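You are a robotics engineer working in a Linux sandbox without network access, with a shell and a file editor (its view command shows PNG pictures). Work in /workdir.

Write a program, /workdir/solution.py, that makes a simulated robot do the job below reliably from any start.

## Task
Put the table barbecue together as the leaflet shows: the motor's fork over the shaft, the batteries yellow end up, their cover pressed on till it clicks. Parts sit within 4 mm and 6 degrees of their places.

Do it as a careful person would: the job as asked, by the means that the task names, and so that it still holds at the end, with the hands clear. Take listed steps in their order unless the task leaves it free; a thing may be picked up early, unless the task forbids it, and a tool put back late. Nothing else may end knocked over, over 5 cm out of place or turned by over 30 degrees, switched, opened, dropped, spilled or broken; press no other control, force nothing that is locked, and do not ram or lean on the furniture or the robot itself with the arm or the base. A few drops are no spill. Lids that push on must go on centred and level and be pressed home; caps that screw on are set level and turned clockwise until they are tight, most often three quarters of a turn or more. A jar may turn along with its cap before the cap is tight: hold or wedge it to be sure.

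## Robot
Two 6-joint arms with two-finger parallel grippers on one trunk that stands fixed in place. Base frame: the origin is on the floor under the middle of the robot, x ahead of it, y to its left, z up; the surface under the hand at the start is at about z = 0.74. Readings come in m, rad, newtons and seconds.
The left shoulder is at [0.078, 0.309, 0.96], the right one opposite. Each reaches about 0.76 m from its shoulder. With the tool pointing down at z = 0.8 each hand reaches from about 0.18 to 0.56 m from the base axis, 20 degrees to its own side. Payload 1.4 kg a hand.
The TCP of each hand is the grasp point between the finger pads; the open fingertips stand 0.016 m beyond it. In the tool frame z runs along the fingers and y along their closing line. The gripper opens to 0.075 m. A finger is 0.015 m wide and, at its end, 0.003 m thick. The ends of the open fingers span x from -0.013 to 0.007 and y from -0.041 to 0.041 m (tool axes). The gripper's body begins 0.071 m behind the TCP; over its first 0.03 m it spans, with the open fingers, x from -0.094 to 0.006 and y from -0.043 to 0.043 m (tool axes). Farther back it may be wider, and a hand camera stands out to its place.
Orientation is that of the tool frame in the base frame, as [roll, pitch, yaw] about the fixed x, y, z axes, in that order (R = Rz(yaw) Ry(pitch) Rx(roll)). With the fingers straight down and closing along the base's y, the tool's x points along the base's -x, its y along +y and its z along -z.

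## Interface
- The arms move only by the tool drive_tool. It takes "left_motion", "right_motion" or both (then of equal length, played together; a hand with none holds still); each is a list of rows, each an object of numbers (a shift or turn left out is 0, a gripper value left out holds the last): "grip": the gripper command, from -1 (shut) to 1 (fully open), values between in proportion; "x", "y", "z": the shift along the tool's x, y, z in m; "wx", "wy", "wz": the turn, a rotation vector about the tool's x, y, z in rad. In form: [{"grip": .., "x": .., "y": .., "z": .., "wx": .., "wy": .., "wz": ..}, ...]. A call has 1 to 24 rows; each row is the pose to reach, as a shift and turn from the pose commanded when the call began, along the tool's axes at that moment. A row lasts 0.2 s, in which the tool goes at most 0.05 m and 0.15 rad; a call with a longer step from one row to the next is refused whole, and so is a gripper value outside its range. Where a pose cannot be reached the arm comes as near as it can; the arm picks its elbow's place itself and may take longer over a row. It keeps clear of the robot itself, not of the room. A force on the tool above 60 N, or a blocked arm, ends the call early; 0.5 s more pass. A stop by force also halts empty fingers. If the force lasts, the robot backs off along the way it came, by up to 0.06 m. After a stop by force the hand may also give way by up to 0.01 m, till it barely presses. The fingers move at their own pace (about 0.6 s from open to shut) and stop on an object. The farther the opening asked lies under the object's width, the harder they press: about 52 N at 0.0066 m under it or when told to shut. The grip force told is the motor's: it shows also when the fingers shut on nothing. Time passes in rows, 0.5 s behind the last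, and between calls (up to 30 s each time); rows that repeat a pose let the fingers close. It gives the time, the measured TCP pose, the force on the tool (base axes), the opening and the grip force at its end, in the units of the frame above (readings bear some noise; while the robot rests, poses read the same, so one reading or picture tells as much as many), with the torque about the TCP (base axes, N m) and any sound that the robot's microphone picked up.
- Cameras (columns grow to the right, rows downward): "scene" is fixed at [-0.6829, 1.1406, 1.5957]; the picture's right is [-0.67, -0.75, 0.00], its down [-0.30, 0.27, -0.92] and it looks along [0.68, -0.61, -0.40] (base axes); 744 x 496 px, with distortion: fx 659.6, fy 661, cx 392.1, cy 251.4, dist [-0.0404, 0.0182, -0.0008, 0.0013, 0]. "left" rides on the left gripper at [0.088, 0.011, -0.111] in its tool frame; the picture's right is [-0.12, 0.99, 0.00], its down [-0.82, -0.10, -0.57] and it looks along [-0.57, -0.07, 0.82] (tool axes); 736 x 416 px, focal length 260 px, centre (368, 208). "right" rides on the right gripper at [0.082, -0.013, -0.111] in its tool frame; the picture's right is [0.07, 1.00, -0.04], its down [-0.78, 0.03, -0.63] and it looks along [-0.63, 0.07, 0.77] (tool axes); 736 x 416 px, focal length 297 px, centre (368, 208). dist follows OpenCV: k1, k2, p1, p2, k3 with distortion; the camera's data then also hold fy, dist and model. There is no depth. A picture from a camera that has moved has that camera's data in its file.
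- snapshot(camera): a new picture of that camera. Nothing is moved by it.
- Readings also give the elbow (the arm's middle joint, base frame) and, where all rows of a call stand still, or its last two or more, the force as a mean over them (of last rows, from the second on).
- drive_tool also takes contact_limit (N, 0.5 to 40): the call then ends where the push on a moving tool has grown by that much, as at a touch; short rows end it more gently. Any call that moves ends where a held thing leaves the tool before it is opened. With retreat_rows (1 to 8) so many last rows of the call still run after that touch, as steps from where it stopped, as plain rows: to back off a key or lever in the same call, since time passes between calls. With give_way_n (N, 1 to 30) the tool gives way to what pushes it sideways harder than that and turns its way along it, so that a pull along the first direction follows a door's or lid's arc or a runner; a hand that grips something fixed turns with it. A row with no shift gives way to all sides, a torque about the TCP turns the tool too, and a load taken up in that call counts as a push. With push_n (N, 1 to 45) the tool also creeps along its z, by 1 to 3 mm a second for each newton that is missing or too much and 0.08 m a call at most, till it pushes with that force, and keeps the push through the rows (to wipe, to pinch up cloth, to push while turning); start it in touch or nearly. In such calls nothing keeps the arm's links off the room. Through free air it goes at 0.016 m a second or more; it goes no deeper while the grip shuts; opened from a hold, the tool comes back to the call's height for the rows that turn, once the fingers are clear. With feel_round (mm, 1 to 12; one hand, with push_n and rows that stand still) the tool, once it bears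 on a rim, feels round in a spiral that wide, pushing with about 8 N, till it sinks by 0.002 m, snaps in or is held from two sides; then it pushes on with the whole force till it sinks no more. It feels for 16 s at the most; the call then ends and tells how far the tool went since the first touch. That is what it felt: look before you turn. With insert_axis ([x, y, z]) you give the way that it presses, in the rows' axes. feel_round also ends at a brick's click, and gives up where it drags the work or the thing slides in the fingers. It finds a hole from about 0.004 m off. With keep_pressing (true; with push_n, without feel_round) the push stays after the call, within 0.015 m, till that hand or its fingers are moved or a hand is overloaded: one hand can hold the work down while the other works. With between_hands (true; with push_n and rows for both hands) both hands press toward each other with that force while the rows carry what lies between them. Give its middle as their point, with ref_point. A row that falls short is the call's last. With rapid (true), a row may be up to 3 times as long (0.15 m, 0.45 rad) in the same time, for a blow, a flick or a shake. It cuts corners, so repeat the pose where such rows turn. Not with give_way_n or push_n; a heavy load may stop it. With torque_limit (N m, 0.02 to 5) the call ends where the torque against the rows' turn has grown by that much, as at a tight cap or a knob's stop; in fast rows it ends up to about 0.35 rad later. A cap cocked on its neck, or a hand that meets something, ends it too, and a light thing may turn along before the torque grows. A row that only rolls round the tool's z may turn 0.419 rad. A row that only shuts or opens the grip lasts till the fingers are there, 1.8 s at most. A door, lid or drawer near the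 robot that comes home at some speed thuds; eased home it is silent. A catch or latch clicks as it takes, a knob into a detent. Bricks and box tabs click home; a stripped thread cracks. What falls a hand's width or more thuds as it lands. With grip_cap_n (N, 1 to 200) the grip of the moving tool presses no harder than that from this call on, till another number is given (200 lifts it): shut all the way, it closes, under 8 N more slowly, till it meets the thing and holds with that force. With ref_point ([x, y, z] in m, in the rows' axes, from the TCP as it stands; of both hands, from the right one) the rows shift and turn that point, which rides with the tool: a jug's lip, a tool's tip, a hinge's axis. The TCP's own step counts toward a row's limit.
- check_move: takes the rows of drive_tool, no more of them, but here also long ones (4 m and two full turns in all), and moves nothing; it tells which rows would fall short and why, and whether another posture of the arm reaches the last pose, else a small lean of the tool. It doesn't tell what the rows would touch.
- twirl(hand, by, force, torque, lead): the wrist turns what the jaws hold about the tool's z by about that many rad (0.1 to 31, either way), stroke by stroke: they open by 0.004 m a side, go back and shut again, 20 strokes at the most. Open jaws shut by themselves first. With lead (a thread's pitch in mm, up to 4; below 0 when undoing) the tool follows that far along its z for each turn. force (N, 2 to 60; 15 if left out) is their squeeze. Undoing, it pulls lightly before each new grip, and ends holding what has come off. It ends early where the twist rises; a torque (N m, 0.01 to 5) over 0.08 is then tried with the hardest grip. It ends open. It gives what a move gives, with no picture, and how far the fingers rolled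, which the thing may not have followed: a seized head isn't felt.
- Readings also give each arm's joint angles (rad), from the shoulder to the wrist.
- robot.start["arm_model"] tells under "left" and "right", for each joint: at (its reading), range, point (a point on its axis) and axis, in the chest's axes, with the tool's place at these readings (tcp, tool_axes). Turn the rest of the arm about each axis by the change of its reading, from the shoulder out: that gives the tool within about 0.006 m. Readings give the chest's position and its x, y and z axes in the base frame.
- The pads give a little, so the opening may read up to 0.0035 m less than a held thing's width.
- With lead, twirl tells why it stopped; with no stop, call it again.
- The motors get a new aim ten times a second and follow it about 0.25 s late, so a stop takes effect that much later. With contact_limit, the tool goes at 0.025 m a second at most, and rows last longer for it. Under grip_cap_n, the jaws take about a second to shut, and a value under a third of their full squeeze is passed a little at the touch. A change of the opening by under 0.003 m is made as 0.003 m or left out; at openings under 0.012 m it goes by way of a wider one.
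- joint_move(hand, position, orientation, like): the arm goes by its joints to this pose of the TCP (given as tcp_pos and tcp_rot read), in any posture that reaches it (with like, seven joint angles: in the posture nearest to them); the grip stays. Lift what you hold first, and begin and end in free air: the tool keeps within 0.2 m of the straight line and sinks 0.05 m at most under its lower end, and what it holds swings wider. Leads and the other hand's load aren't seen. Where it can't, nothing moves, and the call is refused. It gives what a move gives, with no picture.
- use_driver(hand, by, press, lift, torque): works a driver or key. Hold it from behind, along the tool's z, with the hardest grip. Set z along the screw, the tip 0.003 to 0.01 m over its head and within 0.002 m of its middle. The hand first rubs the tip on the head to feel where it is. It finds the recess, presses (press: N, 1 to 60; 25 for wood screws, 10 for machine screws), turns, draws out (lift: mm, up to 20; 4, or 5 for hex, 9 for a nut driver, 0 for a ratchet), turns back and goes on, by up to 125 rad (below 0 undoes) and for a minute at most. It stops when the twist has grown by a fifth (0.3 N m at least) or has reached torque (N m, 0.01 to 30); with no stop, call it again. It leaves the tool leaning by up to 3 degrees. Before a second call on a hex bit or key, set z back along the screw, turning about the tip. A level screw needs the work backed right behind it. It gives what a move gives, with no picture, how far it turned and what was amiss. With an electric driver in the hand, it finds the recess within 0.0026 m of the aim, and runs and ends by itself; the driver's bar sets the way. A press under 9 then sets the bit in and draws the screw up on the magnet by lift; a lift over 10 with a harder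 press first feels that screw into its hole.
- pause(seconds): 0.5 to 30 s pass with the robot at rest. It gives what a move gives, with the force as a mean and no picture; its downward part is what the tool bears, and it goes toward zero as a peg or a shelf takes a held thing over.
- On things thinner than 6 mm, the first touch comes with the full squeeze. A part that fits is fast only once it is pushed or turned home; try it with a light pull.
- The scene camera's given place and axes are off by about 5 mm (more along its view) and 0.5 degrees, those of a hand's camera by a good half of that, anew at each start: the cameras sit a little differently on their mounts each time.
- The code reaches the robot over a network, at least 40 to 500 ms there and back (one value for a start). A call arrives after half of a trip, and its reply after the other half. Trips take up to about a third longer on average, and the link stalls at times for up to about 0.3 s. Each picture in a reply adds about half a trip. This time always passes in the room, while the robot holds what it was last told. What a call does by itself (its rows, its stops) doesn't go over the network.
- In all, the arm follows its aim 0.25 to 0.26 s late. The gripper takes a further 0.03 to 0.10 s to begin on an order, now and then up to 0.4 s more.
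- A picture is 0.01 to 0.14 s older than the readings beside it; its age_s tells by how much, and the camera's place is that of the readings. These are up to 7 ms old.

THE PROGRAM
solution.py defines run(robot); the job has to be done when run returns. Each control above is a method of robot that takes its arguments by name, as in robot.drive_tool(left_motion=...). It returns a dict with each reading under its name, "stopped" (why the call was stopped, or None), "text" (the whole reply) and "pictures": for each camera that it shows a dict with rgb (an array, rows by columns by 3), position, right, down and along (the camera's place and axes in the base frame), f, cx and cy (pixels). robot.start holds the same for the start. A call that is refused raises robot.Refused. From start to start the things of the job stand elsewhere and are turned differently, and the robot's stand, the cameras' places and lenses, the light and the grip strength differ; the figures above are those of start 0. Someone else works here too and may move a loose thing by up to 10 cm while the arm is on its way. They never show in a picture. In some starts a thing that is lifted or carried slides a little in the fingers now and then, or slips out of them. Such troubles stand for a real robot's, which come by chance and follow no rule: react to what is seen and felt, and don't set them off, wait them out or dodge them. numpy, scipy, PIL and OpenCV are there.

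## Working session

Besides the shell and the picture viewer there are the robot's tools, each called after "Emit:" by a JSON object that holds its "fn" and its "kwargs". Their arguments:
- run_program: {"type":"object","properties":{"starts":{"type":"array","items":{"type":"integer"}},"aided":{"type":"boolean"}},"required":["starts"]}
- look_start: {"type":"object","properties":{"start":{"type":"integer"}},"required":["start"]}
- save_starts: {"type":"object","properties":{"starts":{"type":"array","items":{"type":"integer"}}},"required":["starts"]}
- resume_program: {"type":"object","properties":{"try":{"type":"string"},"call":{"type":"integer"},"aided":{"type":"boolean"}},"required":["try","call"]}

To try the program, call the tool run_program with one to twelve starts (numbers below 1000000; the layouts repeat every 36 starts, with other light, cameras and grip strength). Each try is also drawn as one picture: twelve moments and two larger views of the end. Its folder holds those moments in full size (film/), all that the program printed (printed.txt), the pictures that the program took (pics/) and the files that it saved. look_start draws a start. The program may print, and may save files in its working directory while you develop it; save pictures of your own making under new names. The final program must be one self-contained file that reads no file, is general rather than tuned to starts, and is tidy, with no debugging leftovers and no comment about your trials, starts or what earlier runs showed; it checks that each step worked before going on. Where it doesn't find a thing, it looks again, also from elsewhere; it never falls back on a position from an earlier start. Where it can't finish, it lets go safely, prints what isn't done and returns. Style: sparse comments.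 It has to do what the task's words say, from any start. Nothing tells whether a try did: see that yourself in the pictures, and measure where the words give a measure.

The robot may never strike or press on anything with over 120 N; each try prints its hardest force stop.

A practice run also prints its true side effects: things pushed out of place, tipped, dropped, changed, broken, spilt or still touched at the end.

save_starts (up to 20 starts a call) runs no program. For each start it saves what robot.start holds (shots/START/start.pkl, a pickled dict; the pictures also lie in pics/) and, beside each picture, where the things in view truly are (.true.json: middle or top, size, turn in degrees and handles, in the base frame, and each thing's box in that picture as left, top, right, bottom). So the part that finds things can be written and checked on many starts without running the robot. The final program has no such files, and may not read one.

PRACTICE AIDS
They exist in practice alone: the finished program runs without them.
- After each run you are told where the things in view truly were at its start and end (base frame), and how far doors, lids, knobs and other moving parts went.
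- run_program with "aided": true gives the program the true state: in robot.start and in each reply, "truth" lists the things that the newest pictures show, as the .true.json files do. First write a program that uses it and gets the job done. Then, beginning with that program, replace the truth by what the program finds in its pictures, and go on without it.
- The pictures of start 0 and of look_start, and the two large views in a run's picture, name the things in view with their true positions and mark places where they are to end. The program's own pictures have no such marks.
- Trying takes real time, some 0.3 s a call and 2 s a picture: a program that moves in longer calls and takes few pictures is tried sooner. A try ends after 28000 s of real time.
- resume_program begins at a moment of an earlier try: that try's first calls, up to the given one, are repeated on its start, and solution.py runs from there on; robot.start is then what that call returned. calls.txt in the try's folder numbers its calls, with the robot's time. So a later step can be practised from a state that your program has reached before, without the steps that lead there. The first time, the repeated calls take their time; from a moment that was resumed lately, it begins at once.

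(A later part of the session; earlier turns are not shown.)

```bash
cd /workdir && wc -l src/*.py && cat src/i_job.py
```

```text
   248 src/a_geom.py
   239 src/b_parts.py
   258 src/c_view.py
   348 src/d_arm.py
   382 src/e_room.py
   275 src/f_find.py
   384 src/g_plan.py
   541 src/i_job.py
  2675 total
from g_plan import *  # build: drop


# ---------------------------------------------------------------- handling the parts

CREEP = sigmas(0.4, 0.1, 0.4, 0.15, 0.8, 0.15)
OFFSETS = np.transpose(combinations(*[np.arange(-3.2, 3.3, 0.4) * MM] * 2))
PATIENCE = 45


class Handler(Planner):
    """Takes, carries, drags and seats things, and checks each move."""

    def base(self, step):
        return self.all(MOTOR)[0] if STEPS[step][0] in (BATTERY, COVER) else self.trough

    def seat(self, step):
        base, seat = self.base(step), self.seat_on_trough(step)
        if base is not self.trough:
            seat = inv(self.seat_on_trough(self.parts.index(base))) @ seat
        return base.at @ seat

    def off_seat(self, step):
        off = twist_between(np.eye(4), inv(self.seat(step)) @ self.parts[step].at)
        return off * [1, 1, 1, STEPS[step][0] not in (SHAFT, SPIT), 1, STEPS[step][0] is not BATTERY]

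    def in_seat(self, step):
        """Whether a part is in its seat, anywhere within the play that it has there."""
        off = np.abs(self.off_seat(step))
        off[:2] = (off[:2] - self.parts[step].kind.slack).clip(0)
        return bool(norm(off[:3]) < 0.0033 and norm(off[3:]) < 6 * DEG)

    def approach(self, arm, thing, grip, opening, short=0, rise=0):
        """Brings the jaws to a pose on the thing, looking on the way."""
        planned = thing.at @ grip
        thing.tried.append(planned)
        self.park(self.other(arm))
        self.hover(arm, planned)
        for back in [0.03] * (3 if opening > WIDEST else 1) + [short]:
            view = self.look(arm)
            seen = self.track(view, thing)
            if seen is False:
                raise Lost(thing)
            if seen is None and len(thing.tried) < 6:
                thing.tried += [planned] * 2
                raise Trouble(f"the {thing.kind.name} is hidden from the {arm.side} hand")
            self.mind_twins([view], thing)
            change = twist_between(planned, thing.at @ grip)
            if norm(change[:3]) > 0.012 or norm(change[3:]) > 8 * DEG:
                thing.tried.pop()
                raise Lost(thing) if norm(change[:3]) > 0.02 else Trouble(f"the {thing.kind.name} has moved")
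            if arm.solve(shift(z=np.array([0, rise])) @ thing.at @ grip)[1].min() < 0:
                raise Trouble(f"the {thing.kind.name} is out of the {arm.side} arm's reach")
            if back > short:
                arm.jaws(opening)
            arm.trim()
            arm.move(self.stand_off(arm, thing.at @ grip, back, opening), 0.008)

    def grasp(self, arm, thing, hold):
        kind = thing.kind
        self.approach(arm, thing, self.grips(kind)[hold], self.opening(kind, hold), rise=self.lift(thing))
        blocked = norm(arm.miss[:3]) > 0.007
        if not blocked:
            arm.jaws(0)
        print('  width', arm.width, 'miss', arm.miss / sigmas(1, 1, 1, 1, 1, 1))  # dev
        empty = arm.width < 0.001
        gripped = -0.0035 < arm.width - kind.holds.widths[hold] * self.scale < 0.002
        if blocked or empty or not gripped:
            arm.jaws(self.opening(kind, hold))
            arm.move(self.stand_off(arm, arm.at, 0.03, arm.width))
            raise Lost(thing) if empty else Trouble(f"the {kind.name} was not gripped well")

    def take(self, arm, thing, hold, like):
        kind, grip = thing.kind, self.grips(thing.kind)[hold]
        note(f'{kind.name.split()[-1]}:{arm.side[0]}{hold}@{kind.holds.rows[hold, 4]:.0f}')  # dev
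        thing.local = thing.local @ kind.turns[like]
        self.grasp(arm, thing, hold)
        offset = twist_between(np.eye(4), inv(arm.at) @ thing.at @ grip)
        print('  offset', offset / sigmas(1, 1, 1, 1, 1, 1))  # dev
        centred = nudged(np.eye(4), offset * [1, 0, 1, 0, 1, 0])
        lift = shift(z=self.lift(thing))
        thing.origins.append((thing.parent, thing.local))
        thing.attach(arm, arm.at @ centred @ inv(grip), sigmas(1.2, 0.6, 1.2, 0.6, 0.8, 0.6))
        arm.hold(thing)
        self.track_load(self.look(arm), thing, carried=False)
        arm.held_at, lifted = thing.local, lift @ thing.at
        arm.move(lift @ arm.aim, 0.008)
        self.watch(arm)
        if thing.at[2, 3] < lifted[2, 3] - 0.003:
            arm.trim()
            arm.move(self.within_reach(arm, shift(*(lifted - thing.at)[:3, 3]) @ arm.at), 0.004)

    def preview(self, arm, tool):
        """Looks at the trough from where a load that hides it is going to be held."""
        self.park(self.other(arm))
        self.travel(arm, self.within_reach(arm, shift(z=0.08) @ tool), 0.065)
        if not self.track(self.look(arm), self.trough):
            raise Lost(self.trough)

    def watch(self, arm, base=None):
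        """Looks at how the load sits in the hand, and at what it is to go on. If that has been
        found again twice and still does not show, it is the load that hides it."""
        view = self.look(arm)
        arm.held.loosen(CREEP)
        if base is not None and not self.track(view, base):
            base = self.trough if base.rides_on(self.trough) else base
            fit = self.fit(view, base)
            if fit.length > 150 and fit.score < base.kind.plain and arm.alarms < 2:
                arm.alarms += 1
                raise Lost(base)
        self.track_load(view, arm.held)

    def bring_over(self, arm, tool):
        """Goes to a pose by way of a height at which the load has room all round."""
        tools = shift(z=np.arange(6) * 0.01) @ tool
        angles, spare = arm.solve(tools)
        gaps = self.clearance(arm, angles, arm.width, self.load_of(arm))
        roomy = np.argmax(gaps.clip(0, 0.017).round(3) * (spare > 0.02))
        self.travel(arm, tools[roomy])
        if roomy:
            arm.trim()
            arm.move(tools[roomy], 0.004)
            arm.move(tools[0], 0.006)

    def lower(self, arm, place, start, end):
        """Lets the load down over a place until it bears; tells how high over it that is."""
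        lag = 0
        for height in np.r_[np.arange(start - 0.002, end + 0.001, -0.004), end]:
            arm.move(shift(z=height) @ place @ inv(arm.held.local), 0.003)
            print('  down', round(height / MM), arm.miss / sigmas(1, 1, 1, 1, 1, 1), arm.force)  # dev
            if arm.miss[2] > np.clip(lag + 0.0018, 0.0028, 0.006):
                break
            lag = arm.miss[2]
        return arm.held.at[2, 3] - place[2, 3]

    def leeway(self, arm, entry, attempt):
        """How high over its seat a load may bear and still count as in. Later on it need only be
        past the rim, and at last it may also have slid in the fingers unseen."""
        kind = arm.held.kind
        if kind is COVER:
            return 0.0032 if attempt < 2 else 0.0036
        caught = np.clip(entry - (0.003 if kind is SHAFT else 0.01), 0.004, 0.01)
        slid = min(entry - 0.003, LONGEST_SLIDE) - arm.slide if entry > 0.02 else 0
        return max([0.004, caught, slid][:attempt // 2 + 1])

    def insert(self, arm, base, seat, entry):
        """Lets the load into a seat on `base`. Where it lands on the rim, it is lifted and tried
        at the likeliest spot that is left."""
        thing, rim = arm.held, entry * self.scale
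        stretch = np.maximum(thing.kind.slack / 0.0018, 1)
        chances = np.exp(-0.5 * (norm(OFFSETS, axis=1) / 0.0013) ** 2)
        lip = 0.007 if thing.kind is COVER else rim

        def tool(aside, height):
            if not self.can_lay(arm, base.at @ seat, entry):
                raise Trouble(f"the {thing.kind.name}'s seat is out of reach")
            return self.within_reach(arm, base.at @ seat @ shift(*aside, height) @ inv(thing.local))

        def off():
            return twist_between(np.eye(4), inv(base.at @ seat) @ thing.at)

        self.bring_over(arm, tool((0, 0), rim + 0.02))
        for attempt in range(16):
            aside = OFFSETS[chances.argmax()] * stretch
            base.loosen(0.5 * RATTLED * (attempt > 0))
            for height in (0.012, 0.007, 0.003)[attempt > 0:]:
                if attempt % 2 == 0 and height > 0.003:
                    self.watch(arm, base)
                if attempt == 0 or height == 0.003:
                    arm.trim()
                arm.move(tool(aside, rim + height), 0.004)
                print('  over', aside / MM, off() / sigmas(1, 1, 1, 1, 1, 1), 'miss', arm.miss / sigmas(1, 1, 1, 1, 1, 1), arm.force)  # dev
            chances *= 1 - 0.8 * np.exp(-0.5 * (norm(OFFSETS - off()[:2] / stretch, axis=1) / 0.0006) ** 2)
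            height = self.lower(arm, base.at @ seat @ shift(*aside), rim, min(0, -arm.slide))
            if height < self.leeway(arm, entry, attempt):
                self.watch(arm, base)
                print('  lowered', (off() / sigmas(1, 1, 1, 1, 1, 1)).round(1))  # dev
                if off()[2] < self.leeway(arm, entry, attempt) and norm(off()[3:]) < 4 * DEG:
                    return
            note('x')  # dev
            rim = lip = max(lip, min(height, rim + 0.004, entry + LONGEST_SLIDE))
            arm.move(tool(aside, rim + 0.012), 0.008)
        raise Trouble(f"the {thing.kind.name} does not go into its seat")

    def centre(self, arm, step):
        """Shifts a load that has much play in its seat to the middle of it."""
        for _ in range(3):
            *aside, height = self.off_seat(step)[:3]
            if norm(aside * (arm.held.kind.slack > 0.002)) < 0.001:
                break
            note('c')  # dev
            arm.move(self.seat(step) @ shift(z=0.006) @ inv(arm.held.local), 0.003)
            arm.trim()
            self.lower(arm, self.seat(step), 0.005, min(height, 0.002))
            self.watch(arm, self.base(step))
            print('  centred', self.off_seat(step) / sigmas(1, 1, 1, 1, 1, 1))  # dev

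    def release(self, arm, thing, parent, place, deviations):
        """Opens the jaws a little and draws them away. The thing rests level with the place."""
        arm.held, thing.fallen = None, parent is self.table and place[2, 2] < 0.9
        thing.attach(parent, nudged(place, twist_between(place, thing.at) * (PUSHED > 0)), deviations)
        arm.jaws(arm.width + 0.008)
        self.withdraw(arm)

    def withdraw(self, arm):
        tool = arm.at
        arm.move(self.within_reach(arm, shift(z=0.028) @ tool), 0.008)
        self.hover(arm, tool)

    def suppose_seated(self, step):
        thing, slack = self.parts[step], self.parts[step].kind.slack
        off = self.off_seat(step)[:2].clip(-slack / 2, slack / 2)
        thing.attach(self.base(step), self.seat(step) @ shift(*off),
                     sigmas(*(0.6 * slack / MM), 0.5, 0.4, 0.3, 0.6))

    def looks_seated(self, views, step):
        """Whether the pictures show a part in its seat; None if they cannot show it."""
        self.suppose_seated(step)
        for view in views:
            self.track(view, self.base(step))
        self.mind_jolt(views, self.parts[step])
        seen = [self.observe(view, self.parts[step]) for view in views]
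        print('  end', self.parts[step].kind.name, seen, (self.off_seat(step) / sigmas(1, 1, 1, 1, 1, 1)).round(1))  # dev
        if any(one is not None for one in seen):
            return any(seen) and self.in_seat(step)

    def check(self, views, step):
        """Makes sure that a part is in its seat; in doubt, by closer looks from more and more sides.
        The grate has so much play that it is seated anew if it has strayed."""
        thing, closer = self.parts[step], []
        middle = apply(self.seat(step), thing.kind.shape.middle * self.scale)
        for sides in ((0.8, -0.8), (-1.6, 0, 1.6), ()):
            if self.looks_seated(views, step) is not False:
                break
            if not sides:
                self.done.discard(step)
                thing.fallen = True
                raise Lost(thing)
            note('?')  # dev
            self.suppose_seated(step)
            views = closer = closer + self.look_at(middle, 0.2, sides)
        strayed = thing.kind is GRATE and norm(self.off_seat(step)[:2]) > 0.0018 + 0.0007 * self.recentrings
        if strayed and self.docked and np.isfinite(self.plan_direct(step)[0]):
            self.recentrings += 1
            self.done.discard(step)

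    def put(self, arm, step):
        thing, base = self.parts[step], self.base(step)
        self.insert(arm, base, inv(base.at) @ self.seat(step), thing.kind.entry)
        if thing.kind in (GRATE, SHAFT, SPIT):
            self.centre(arm, step)
        self.done.add(step)
        self.latched |= thing.kind is COVER and arm.clicked
        self.shaken |= thing.kind is MOTOR or step == len(STEPS) - 2 or self.off_seat(step)[2] > 0.0045
        self.release(arm, thing, base, self.seat(step), JOLTED)
        self.check([self.look(arm)], step)
        thing.tried.clear()

    def put_back(self, arm):
        thing, (parent, local) = arm.held, arm.held.origins[-1]
        note('back')  # dev
        *aside, height = thing.at[:3, 3] - (parent.at @ local)[:3, 3]
        if norm(aside) < 0.005 and height < self.lift(thing) - 0.008:
            self.lower(arm, parent.at @ local, height, 0)
        elif parent is self.table:
            return self.set_down(arm, parent.at @ local)
        else:
            self.insert(arm, parent, local, thing.kind.entry if parent.rides_on(self.trough) else thing.kind.lift)
        self.release(arm, thing, parent, parent.at @ local, JOLTED)

    def set_down(self, arm, spot):
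        thing, height = arm.held, arm.held.kind.lift + 0.002
        if not self.can_lay(arm, spot, height):
            spot = self.plan_spot(arm, spot, thing.kind.lies[:1])
        if spot is None:
            raise Trouble(f"there is no place for the {thing.kind.name}")
        self.travel(arm, self.within_reach(arm, shift(z=height + 0.006) @ spot @ inv(thing.local)))
        self.watch(arm)
        arm.trim()
        self.lower(arm, spot, height, -0.001)
        self.release(arm, thing, self.table, spot, STANDING)
        if self.track(self.look(arm), thing) is False:
            raise Lost(thing)

    def let_go(self, arm):
        """Lays the load on the table nearby, any way up, or else on the place that it came from."""
        kind, (parent, local) = arm.held.kind, arm.held.origins[0]
        lies = kind.lies + [shift(z=-kind.shape.low[2])]
        self.set_down(arm, self.plan_spot(arm, arm.held.at, lies, otherwise=parent.at @ local))

    def press(self, step):
        """Presses on a seated part with the fingertips, ever harder, till it clicks."""
        cost, arm, touch = self.plan_press(step)
        self.presses += 1
        if not np.isfinite(cost):
            raise Trouble("no hand can press on the cover")
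        self.approach(arm, self.trough, touch, 0.024, 0.008)
        start, arm.clicked = arm.at, False
        for force in (6, 14, 22, 28, 34, 40, 45, 45):
            arm.push(force)
            print('  press', force, twist_between(start, arm.at) / sigmas(1, 1, 1, 1, 1, 1), arm.force, tru('cover', 'trough'))  # dev
            if arm.clicked or start[2, 3] - arm.at[2, 3] > 0.02:
                break
        self.latched, self.shaken = arm.clicked, True
        note(f'press{force}{"!" if arm.clicked else "?"}')  # dev
        arm.move(start, 0.003)
        self.withdraw(arm)
        self.check([self.look(arm)], step)

    def pull(self, thing):
        """Slides a part into reach under a fingertip, and tells whether there was a way to."""
        plan = self.plan_pull(thing)
        if plan is None:
            return False
        arm, tool, way = plan
        note(f'pull{thing.kind.name}{arm.joints_for(tool)[0].round(1)}{way.round(3)}')  # dev
        touch, thing.pulls = inv(thing.at) @ tool, thing.pulls + 1
        self.approach(arm, thing, inv(thing.at) @ shift(z=0.008) @ tool, WIDEST)
        arm.trim()
        pressed = shift(z=-0.006) @ thing.at @ touch
        arm.move(pressed, 0.003)
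        print('  pressed', arm.miss / sigmas(1, 1, 1, 1, 1, 1), arm.force)  # dev
        thing.attach(self.table, shift(*way) @ thing.at, STANDING + PUSHED * [0.7, 0.7, 0, 0, 0, 3])
        arm.move(shift(*way) @ pressed, 0.005)
        print('  pulled', arm.miss / sigmas(1, 1, 1, 1, 1, 1), arm.force)  # dev
        self.withdraw(arm)
        view = self.look(arm)
        self.mind_slide(view, thing, np.linspace(-way / 8, -way, 8), 60)
        if not self.track(view, thing):
            raise Lost(thing)
        return True

    def drag(self, path):
        """Slides the trough along a way as far as one grip takes it; tells whether to its end."""
        plan = self.plan_trough_grip(path)
        if plan is None:
            raise Trouble("no hand can move the trough")
        arm, hold, reach = plan
        note(f'drag:{arm.side[0]}{reach}/{len(path)}>{yaw_of(path[-1]) / DEG:.0f}')  # dev
        self.grasp(arm, self.trough, hold)
        offset, self.shaken = inv(self.trough.at) @ arm.at, bool(self.done)
        self.trough.attach(arm, self.trough.at, STANDING)
        try:
            arm.follow(arm.solve(path[:reach] @ offset)[0], pace=0.2)
            self.trough.tried.clear()
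            arm.move(arm.at, 0.004)
        finally:
            self.release(arm, self.trough, self.table, path[reach - 1], STANDING + PUSHED / 2)
        if not self.track(self.look(arm), self.trough):
            raise Lost(self.trough)
        return reach == len(path)


# ---------------------------------------------------------------- the job

COVERED_BY = {GRATE: SPIT, REST: SPIT, SHAFT: BATTERY, MOTOR: BATTERY, BATTERY: COVER, SPIT: GUARD}
COVER_STEP = [kind for kind, _, _ in STEPS].index(COVER)


class Job(Handler):
    def __init__(self, robot):
        super().__init__(robot)
        self.done, self.missing, self.errands = set(), [], []
        self.arrived = self.docked = self.shaken = self.latched = False
        self.presses = self.recentrings = 0

    def take_stock(self):
        self.survey()
        self.trough, self.parts = self.all(TROUGH)[0], []
        for kind, _, _ in STEPS:
            self.parts.append(next(thing for thing in self.all(kind) if thing not in self.parts))
        self.mark_table()

    def carry(self, arm, step, hold, like, errand):
        """Takes up a part. What is to be done with it is tried in turn till the hand is free."""
        self.errands = [errand, self.put_back, self.put_back]
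        self.done.discard(step)
        self.take(arm, self.parts[step], hold, like)

    def move_aside(self, step, keep_off=()):
        plan = self.plan_shift(step, keep_off)
        if plan is not None:
            arm, hold, like, spot = plan
            note('aside')  # dev
            self.carry(arm, step, hold, like, partial(self.set_down, spot=spot))
        return plan is not None

    def bring_trough(self, step):
        """Works toward a place for the trough where the hands reach all its seats, and tells
        whether there was anything to do."""
        path, barring = self.plan_drag([k for k in range(step, len(STEPS) if step else 1)
                                        if k not in self.done], DRAG_COST * (1 + 2 * self.arrived))
        if barring:
            swept = [(TROUGH.shape, stand @ pose(np.eye(3) * self.scale)) for stand in path]
            if not self.move_aside(self.parts.index(barring[0]), swept):
                raise Trouble(f"the {barring[0].kind.name} is in the trough's way")
        elif len(path) > 1:
            self.arrived = self.drag(path) and step > 0
        else:
            self.docked = step > 0
        return bool(barring) or len(path) > 1

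    def review(self):
        """Checks the parts that are in place and can still be reached."""
        views = self.look_at(apply(self.trough.body[1], TROUGH.shape.middle), 0.26)
        if not sum(bool(self.track(view, self.trough)) for view in views):
            raise Lost(self.trough)
        placed = [STEPS[step][0] for step in self.done]
        for step in sorted(self.done):
            if COVERED_BY.get(STEPS[step][0]) not in placed:
                self.check(views, step)
        self.shaken = False

    def look_again(self, thing):
        """Looks whether a thing and its neighbours are still where they were."""
        views = self.look_at(thing.at[:3, 3], 0.26)
        for other in self.things:
            if other.parent is self.table and norm(other.at[:3, 3] - thing.at[:3, 3]) < 0.15:
                seen = [self.track(view, other) for view in views]
                if False in seen and not any(seen):
                    raise Lost(other)

    def take_easiest(self, step):
        """Gives a step that one of the like parts which is easiest to take."""
        open_steps = [k for k in range(len(STEPS)) if STEPS[k][0] is STEPS[step][0] and k not in self.done]
        other = min(open_steps, key=lambda k: self.taking(self.parts[k]) + 0.5 * (k != step))
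        self.parts[step], self.parts[other] = self.parts[other], self.parts[step]

    def advance(self, step):
        """Does the next thing that a step needs."""
        thing = self.parts[step]
        easiest = min(self.seat_costs(arm, step).min() for arm in self.arms)
        remote = easiest > HOPELESS_COST if self.docked else step or easiest > DRAG_COST
        if remote and self.bring_trough(step):
            return
        if self.shaken:
            return self.review()
        if thing.kind is SHAFT and step + 1 in self.done and self.move_aside(step + 1):
            return
        if thing.kind is BATTERY:
            self.take_easiest(step)
            thing = self.parts[step]
        unsteady = thing.kind in (BATTERY, MOTOR) or thing.at[2, 2] < 0.9
        if self.taking(thing) > (HOPELESS_COST + 2 if unsteady else PULL_COST) + thing.pulls and self.pull(thing):
            return
        cost, arm, hold, like = self.plan_direct(step)
        print(' cost', round(cost, 1), round(easiest, 1))  # dev
        regrip = REGRIP_COST + RESCUE * thing.fallen if thing.parent is self.table else 2 * HOPELESS_COST
        if cost > easiest + regrip and self.move_aside(step):
            return
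        if not np.isfinite(cost):
            if self.bring_trough(step):
                return
            self.look_again(thing)
            raise Trouble(f"no hand can bring the {thing.kind.name} to its seat")
        if thing.kind in (GRATE, GUARD) and not thing.rides_on(self.trough):
            self.preview(arm, self.seat(step) @ self.grips(thing.kind)[hold])
        self.carry(arm, step, hold, like, partial(self.put, step=step))

    def recover(self, thing):
        """Finds a thing again. It may have gone with what it rests on, or fallen."""
        base = thing.parent
        if isinstance(base, Thing) and not thing.fallen:
            views = self.look_at(apply(base.body[1], base.kind.shape.middle), 0.32)
            if not sum(bool(self.track(view, base)) for view in views):
                return self.recover(base)
            if False not in [self.track(view, thing) for view in views]:
                return
            thing.fallen = True
        steps = [step for step, part in enumerate(self.parts) if part.rides_on(thing) and thing.fallen]
        self.done -= set(steps)
        likely = [thing.at] + [self.seat(step) for step in steps[:1]]
        self.search(thing, likely + [parent.at @ local for parent, local in thing.origins[-1:]])
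        if steps and self.in_seat(steps[0]):
            self.suppose_seated(steps[0])
            self.done, thing.fallen = self.done | set(steps), False
        self.shaken |= bool(self.done) and (bool(steps) or thing is self.trough)
        self.docked &= thing is not self.trough

    def act(self):
        """Does the one thing that is most urgent, and tells whether there was any."""
        busy = [arm for arm in self.arms if arm.held]
        if self.missing:
            self.recover(self.missing[-1])
            self.missing.pop()
        elif busy:
            self.park(self.other(busy[0]))
            self.errands[0](busy[0])
        elif COVER_STEP in self.done and not self.latched and self.presses < 3:
            self.press(COVER_STEP)
        elif len(self.done) < len(STEPS):
            self.advance(min(set(range(len(STEPS))) - self.done))
        else:
            return False
        return True

    def take_in(self, trouble):
        """Takes note of what has gone wrong."""
        note(f'[{trouble} #{len(LOG)}]')  # dev
        if not isinstance(trouble, Lost):
            self.errands = self.errands[1:] or [self.let_go]
            return
        thing = trouble.thing
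        if thing.parent in self.arms:
            thing.parent.held, thing.fallen = None, True
            thing.attach(self.table, shift(z=self.level - thing.at[2, 3]) @ thing.at, JOLTED)
        self.missing.append(thing)

    def work(self):
        self.take_stock()
        most, idle = 0, 0
        while idle < PATIENCE:
            try:
                if not self.act():
                    return
            except Trouble as trouble:
                idle += 10 if self.missing and not isinstance(trouble, Lost) else 2
                self.take_in(trouble)
            most, idle = max(most, len(self.done)), 0 if len(self.done) > most else idle + 1
        raise Trouble("the job makes no headway")

    def wind_up(self):
        """Frees the hands, draws them back, and says what is left undone."""
        for arm in sorted(self.arms, key=lambda one: bool(one.held)):
            for chore in [self.let_go] * bool(arm.held) + [self.park]:
                try:
                    chore(arm)
                except Trouble as trouble:
                    print(f"While clearing up: {trouble}.")
        left = [kind.name for step, (kind, _, _) in enumerate(STEPS) if step not in self.done]
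        left += ["the cover's click"] * (not self.latched)
        print(f"Not done: {', '.join(left)}." if left else "The barbecue is put together.")


def run(robot):
    job = Job(robot)
    try:
        job.work()
    except Trouble as trouble:
        print(f"Stopped: {trouble}.")
    job.wind_up()
```

```bash
cd /workdir && cat src/d_arm.py
```

```text
from b_parts import *  # build: drop
from c_view import *  # build: drop


# ---------------------------------------------------------------- what is known, and how well

class Belief:
    """One Kalman filter over the kit's size, the arms' faults and all poses."""

    def __init__(self):
        self.spread, self.members = np.zeros((0, 0)), []
        self.scale = 1.0
        self.span = self.join(self, [0.025])

    def join(self, member, deviations):
        first = len(self.spread)
        self.spread = block_diag(self.spread, np.diag(np.square(deviations)))
        self.members.append(member)
        return slice(first, len(self.spread))

    def correct(self, change):
        self.scale *= 1 + change[0]

    def fade(self, span, share, deviations):
        """Keeps a share of what is known about some states and adds new doubt."""
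        self.spread[span] *= share
        self.spread[:, span] *= share
        self.spread[span, span] += np.diag(np.square(deviations))

    def update(self, slope, noise, information, pull):
        shared = self.spread @ slope.T
        gain = shared @ inv(np.eye(6) + information @ (slope @ shared + noise))
        self.spread -= gain @ information @ shared.T
        self.spread = (self.spread + self.spread.T) / 2
        change = gain @ pull
        for member in self.members:
            member.correct(change[member.span])


class Frame:
    """An estimated pose, fixed to a parent frame or to the room."""

    def __init__(self, belief, parent, local, deviations):
        self.belief, self.parent, self.local = belief, parent, local
        self.span = belief.join(self, deviations)

    @property
    def at(self):
        return self.local if self.parent is None else self.parent.at @ self.local

    def correct(self, change):
        self.local = nudged(self.local, change)

    def slope(self):
        """How the pose in the room follows from the filter's states."""
        slope, axes = np.zeros((6, len(self.belief.spread))), np.eye(3)
        if self.parent is not None:
            axes = self.parent.at[:3, :3]
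            slope = lever(axes @ self.local[:3, 3]) @ self.parent.slope()
        slope[:, self.span] += both(axes)
        return slope

    def attach(self, parent, at, deviations):
        self.parent, self.local = parent, inv(parent.at) @ at
        self.belief.fade(self.span, 0, deviations)

    def loosen(self, deviations):
        self.belief.fade(self.span, 1, deviations)


class Thing(Frame):
    def __init__(self, kind, parent, local, deviations):
        super().__init__(parent.belief, parent, local, deviations)
        self.kind, self.fallen, self.pulls, self.tried, self.origins = kind, False, 0, [], []

    @property
    def body(self):
        """The shape, and the map from its nominal axes into the room."""
        return self.kind.shape, self.at @ pose(np.eye(3) * self.belief.scale)

    def rides_on(self, frame):
        return (frame in (self, self.parent)
                or isinstance(self.parent, Thing) and self.parent.rides_on(frame))


# ---------------------------------------------------------------- the arms

LIMITS = np.array([[-2.5, -1.535, -1.33, -3.106, -1.535, -2.059],
                   [2.5, 2.059, 1.483, -0.035, 1.535, 2.059]])
INNER_LIMITS = LIMITS + [[0.05, 0.05, 0.2, 0.05, 0.05, 0.03], [-0.03] * 6]
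SHOULDER, UPPER_ARM = np.array([0.02, 0, 0]), np.array([0, 0, 0.264])
FOREARM, WRIST = np.array([0.245, 0, 0.06]), np.array([0, 0, -0.074])
HAND = np.array([0.044, 0, 0.1663])
WIDEST = 0.075
PAD = 0.0075  # from the TCP to the middle of the pads' ends

# Joint offsets and gains, sag, the foot's shift and tilt, the tool's, and a rest that drifts.
DRIFT = sigmas(0.7, 0.7, 0.8, 0.15, 0.15, 0.15)
FAULTS = np.r_[0.02, 0.015, 0.02, 0.03, 0.03, 0.03, [0.005] * 6, 0.002, 0.003, 0.012, 0.012,
               0.007, 0.007, 0.004, 0.01, 0.01, 0.001, 0.001, 0.001, 0.005, 0.005, DRIFT]


def finger_sections():
    """Rings of corners along a finger, with its pad at y = 0."""
    rings = []
    for z, thick in ((15, 2.6), (-14.5, 6.3), (-52.6, 19.4), (-66, 19.4)):
        near, far = 6.3 + 0.067 * (15 - z), -7.3 - 0.667 * (15 - z)
        rings.append([(near, 0, z), (near, thick, z), (far, thick, z), (far, 0, z)])
    return np.array(rings)


def gripper_shape(width):
    body = box(-94, 8, -56, 56, -100, -63).corners
    solids = [Solid(body[:4], body[4:], np.zeros((0, 2, 4)))]
    for side in SIDES:
        rings = (finger_sections() + [0, width / MM / 2, 0]) * [1, side, 1]
        tip = [(rings[0, 0], rings[0, 3]), (rings[0, 0], rings[0, 1])]
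        for k, (a, b) in enumerate(zip(rings, rings[1:])):
            edges = ([(a[1], b[1]), (a[3], b[3])] + tip)[:4 - 2 * k]
            solids.append(Solid(a, b, with_radius(np.reshape(edges, (-1, 2, 3)))))
    return Shape(solids, step=1.5)


def finger_balls():
    rings, balls = finger_sections()[::-1], []
    for z in (14, 8, 2, -5, -13, -22, -32, -43, -55):
        near, far, thick = (np.interp(z, rings[:, 0, 2], values)
                            for values in (rings[:, 0, 0], rings[:, 2, 0], rings[:, 1, 1]))
        count = round((near - far) / (thick + 3))
        balls += [(x, thick / 2, z, thick / 2)
                  for x in np.linspace(far + thick / 2, near - thick / 2, max(count, 3))]
    return np.array(balls + [(-68, 9, -58, 10), (-86, 9, -64, 10)]) * MM


FINGER_BALLS = finger_balls()
HAND_BALLS = MM * np.array(
    [(x, y, -79, 18) for x in (-8, -32, -56, -80) for y in (-30, 0, 30)]
    + [(-44, 0, z, 35) for z in (-115, -155, -195)] + [(-85, 0, -112, 22)]
    + [(x, 0, -121, 9) for x in (5, 28, 50, 72)])


def camera_pose(picture):
    u, _, v = np.linalg.svd(np.c_[picture["right"], picture["down"], picture["along"]])
    return pose(u @ v, picture["position"])


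class Arm:
    """One arm. `reading` and `command` are in the robot's own terms, `at` is the true pose."""

    def __init__(self, robot, belief, side):
        self.robot, self.belief, self.side = robot, belief, side
        self.foot = np.array([0.06, 0.3 if side == "left" else -0.3, 0.96])
        self.faults = np.zeros(len(FAULTS))
        self.span = belief.join(self, FAULTS)
        self.angles, self.droop, self.miss = np.zeros((3, 6))
        self.held, self.held_at, self.held_width, self.alarms, self.clicked = None, None, 0, 0, False
        self.note(robot.start)
        self.command = self.aim = self.reading
        self.in_step, self.finger_views = False, 0
        picture = robot.start["pictures"].get(side) or robot.snapshot(camera=side)["pictures"][side]
        self.mount = inv(self.reading) @ camera_pose(picture)
        self.camera = Frame(belief, self, self.mount, sigmas(3, 3, 3.5, 0.3, 0.3, 0.3))

    # kinematics

    def joints_for(self, readings):
        """Joint angles for tool poses, and how much room is left to the nearest limit."""
        wrist = readings[..., :3, 3] - readings[..., :3, :3] @ HAND - self.foot
        swing = np.arctan2(wrist[..., 1], wrist[..., 0])
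        m = rz(-swing) @ readings[..., :3, :3] @ DOWN
        tip = np.arctan2(m[..., 0, 2], m[..., 2, 2])
        out = np.hypot(wrist[..., 0], wrist[..., 1]) - SHOULDER[0] - WRIST[2] * np.sin(tip)
        up = wrist[..., 2] - WRIST[2] * np.cos(tip)
        a, b, span = norm(UPPER_ARM), norm(FOREARM), np.hypot(out, up)
        bend = np.arccos(np.clip((span ** 2 - a * a - b * b) / (2 * a * b), -1, 1))
        lean = np.arctan2(out, up) - np.arctan2(b * np.sin(bend), a + b * np.cos(bend))
        elbow = bend - np.arctan2(FOREARM[0], FOREARM[2])
        angles = np.stack([swing, lean, elbow, tip - lean - elbow,
                           -np.arcsin(m[..., 1, 2].clip(-1, 1)),
                           np.arctan2(m[..., 1, 0], m[..., 1, 1])], -1)
        spare = np.minimum(angles - LIMITS[0], LIMITS[1] - angles).min(-1)
        return angles, np.minimum(spare, 7 * (a + b - span))

    def links(self, angles):
        """The places of shoulder, elbow and both wrist joints, the joints' axes and the tool."""
        swing, tips = rz(angles[..., 0]), np.cumsum(angles[..., 1:4], -1)
        frames = [swing] + [swing @ ry(tips[..., k]) for k in range(3)]
        steps = [m @ link for m, link in zip(frames, (SHOULDER, UPPER_ARM, FOREARM, WRIST))]
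        places = self.foot + np.cumsum(np.stack(steps, -2), -2)
        tool = frames[3] @ rx(angles[..., 4]) @ rz(angles[..., 5]) @ DOWN
        axes = np.stack([swing[..., 2]] + [swing[..., 1]] * 3 + [frames[3][..., 0], -tool[..., 2]], -2)
        return places, axes, pose(tool, places[..., 3, :] + tool @ HAND)

    def sensitivity(self, angles):
        """The twist of the tool for one unit of each fault."""
        places, axes, tool = self.links(angles)
        foot = np.broadcast_to(self.foot, places[..., :1, :].shape)
        pivots = np.concatenate([foot, places, places[..., 3:, :]], -2)
        tcp, own = tool[..., None, :3, 3], tool[..., :3, :3].mT
        room = np.broadcast_to(np.eye(3), own.shape)

        def turning(axis, pivot):
            return np.concatenate([np.cross(axis, tcp - pivot), axis], -1)

        def sliding(axis):
            return np.concatenate([axis, 0 * axis], -1)

        masses = np.concatenate([(places[..., :2, :] + places[..., 1:3, :]) / 2, places[..., 3:, :],
                                 apply(tool, [[-0.044, 0, -0.11]])], -2)
        weights = np.triu(np.tile([11.8, 8.8, 7.8, 6.9], (4, 1)))
        moments = weights @ masses - weights.sum(1)[:, None] * places
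        torques = (np.cross(UP, moments) * axes[..., 1:5, :]).sum(-1, keepdims=True)
        joints = turning(axes, pivots)
        return np.concatenate([joints, joints * angles[..., None], joints[..., 1:5, :] * torques,
                               sliding(room), turning(room[..., :2, :], foot),
                               sliding(own), turning(own[..., :2, :], tcp),
                               sliding(room), turning(room, tcp)], -2).mT

    def reading_for(self, tools):
        readings = tools
        for _ in range(3):
            readings = nudged(tools, -self.sensitivity(self.joints_for(readings)[0]) @ self.faults)
        return readings

    def solve(self, tools):
        return self.joints_for(self.reading_for(tools))

    def hand_balls(self, width):
        """Balls that fill the hand, as rows of x, y, z and a radius in the tool's axes."""
        finger = FINGER_BALLS + [0, width / 2, 0, 0]
        camera = [[*apply(self.mount, [x, 0, -0.012]), 0.0135] for x in (-0.014, 0, 0.014)]
        return np.r_[finger, finger * [1, -1, 1, 1], HAND_BALLS, camera]

    def balls(self, angles, width):
        """Centres and radii of the balls of hand and forearm, and the true tool pose."""
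        places, axes, tool = self.links(angles)
        tool, hand = nudged(tool, self.sensitivity(angles) @ self.faults), self.hand_balls(width)
        shares = np.linspace(0, 1, 6)[:, None]
        forearm = places[..., 1:2, :] * (1 - shares) + places[..., 2:3, :] * shares
        drive = places[..., 3:, :] + 0.07 * axes[..., 4:5, :]
        return (np.concatenate([apply(tool, hand[:, :3]), drive, forearm], -2),
                np.r_[hand[:, 3], [0.045] * 7], tool)

    # as a member of the filter

    @property
    def at(self):
        return nudged(self.reading, self.effects @ self.faults)

    def correct(self, change):
        self.faults = self.faults + change

    def slope(self):
        slope = np.zeros((6, len(self.belief.spread)))
        slope[:, self.span] = self.effects
        return slope

    def stand_at(self, reading):
        angles = self.joints_for(reading)[0]
        kept = np.exp(-norm(angles - self.angles) / 0.8)
        self.belief.fade(slice(self.span.stop - 6, self.span.stop), kept,
                         DRIFT * np.sqrt(1 - kept ** 2))
        self.faults[-6:] *= kept
        self.reading, self.angles, self.effects = reading, angles, self.sensitivity(angles)

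    # motion

    def note(self, reply):
        self.reply = reply
        axes = Rotation.from_euler("xyz", reply[f"{self.side}_tcp_rot"]).as_matrix()
        self.stand_at(pose(axes, reply[f"{self.side}_tcp_pos"]))
        self.width = reply[f"{self.side}_gripper_width"]
        self.force = np.array(reply[f"{self.side}_contact_force"])  # dev
        self.clicked |= any(sound in str(reply.get("heard")) for sound in ("snap", "click"))

    def hold(self, thing):
        self.held, self.held_width, self.alarms, self.clicked = thing, self.width, 0, False

    @property
    def slide(self):
        """How much lower the load is thought to hang than when it was gripped."""
        return (self.at @ self.held_at)[2, 3] - self.held.at[2, 3]

    def drive(self, readings, opening=None):
        """Runs through poses, one a row."""
        for first in range(0, len(readings), 24):
            goals = np.asarray(readings[first:first + 24])
            rows = [dict(zip(("x", "y", "z", "wx", "wy", "wz"), row))
                    for row in twist_between(np.eye(4), inv(self.command) @ goals).tolist()]
            if opening is not None:
                rows[0]["grip"] = float(np.clip(2 * opening / WIDEST - 1, -1, 1))
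            self.note(self.robot.drive_tool(**{f"{self.side}_motion": rows}))
            self.command = goals[-1]
            stopped = self.reply["stopped"] or "out of reach" in self.reply["text"]
            if stopped:
                self.command, self.in_step = self.reading, False
            if self.held and self.width < 0.4 * self.held_width:
                raise Lost(self.held)
            if stopped:
                raise Trouble(f"the {self.side} arm was stopped")

    def move(self, tool, step=0.012):
        """Goes straight to a true pose, and notes by how much it has missed it."""
        self.aim, wanted = tool, self.reading_for(tool)
        way = twist_between(self.command, nudged(wanted, -self.droop))
        count = int(max(norm(way[:3]) / step, norm(way[3:]) / 0.08)) + 1
        shares = np.r_[np.arange(1, count), count - 0.25, count] / count
        self.drive(nudged(self.command, shares[:, None] * way))
        self.miss = twist_between(wanted, self.reading)

    def trim(self):
        """Lets later moves make up for the last miss, as far as it is more than mere scatter."""
        size = norm(self.miss[:3])
        self.droop = self.droop + self.miss * (0.3 + 0.55 * size ** 2 / (size ** 2 + 0.0015 ** 2))
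        self.miss = np.zeros(6)

    def follow(self, path, pace):
        """Goes along a path of joint angles, starting and ending gently."""
        path, self.droop = np.r_[[self.joints_for(self.command)[0]], path[1:]], np.zeros(6)
        tools = self.links(path)[2]
        steps = twist_between(tools[:-1], tools[1:])
        rows = np.maximum(norm(steps[:, :3], axis=1) / 0.05, norm(steps[:, 3:], axis=1) / 0.15)
        done = np.r_[0, np.cumsum(rows + 1e-6)]
        count = int(done[-1] / pace) + 4
        speeds = np.minimum(np.minimum(np.arange(count) + 1, count - np.arange(count)) / 3, 1)
        wanted = np.cumsum(speeds) / speeds.sum() * done[-1]
        angles = np.stack([np.interp(wanted, done, joint) for joint in path.T], -1)
        self.drive(self.links(angles)[2])
        self.miss = twist_between(self.command, self.reading)

    def fall_in_step(self):
        """After a stop the commanded pose is not known exactly; a joint move sets it anew."""
        try:
            self.note(self.robot.joint_move(
                hand=self.side, position=self.command[:3, 3].tolist(),
                orientation=Rotation.from_matrix(self.command[:3, :3]).as_euler("xyz").tolist(),
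                like=self.reply[f"{self.side}_joint angles"]))
            self.in_step = True
        except self.robot.Refused:
            self.command = self.reading
        self.miss = twist_between(self.command, self.reading)

    def push(self, force):
        self.note(self.robot.drive_tool(**{f"{self.side}_motion": [{}] * 8}, push_n=force))
        self.command, self.in_step = self.reading, False

    def jaws(self, opening):
        self.drive([self.command] * 2, opening)
```

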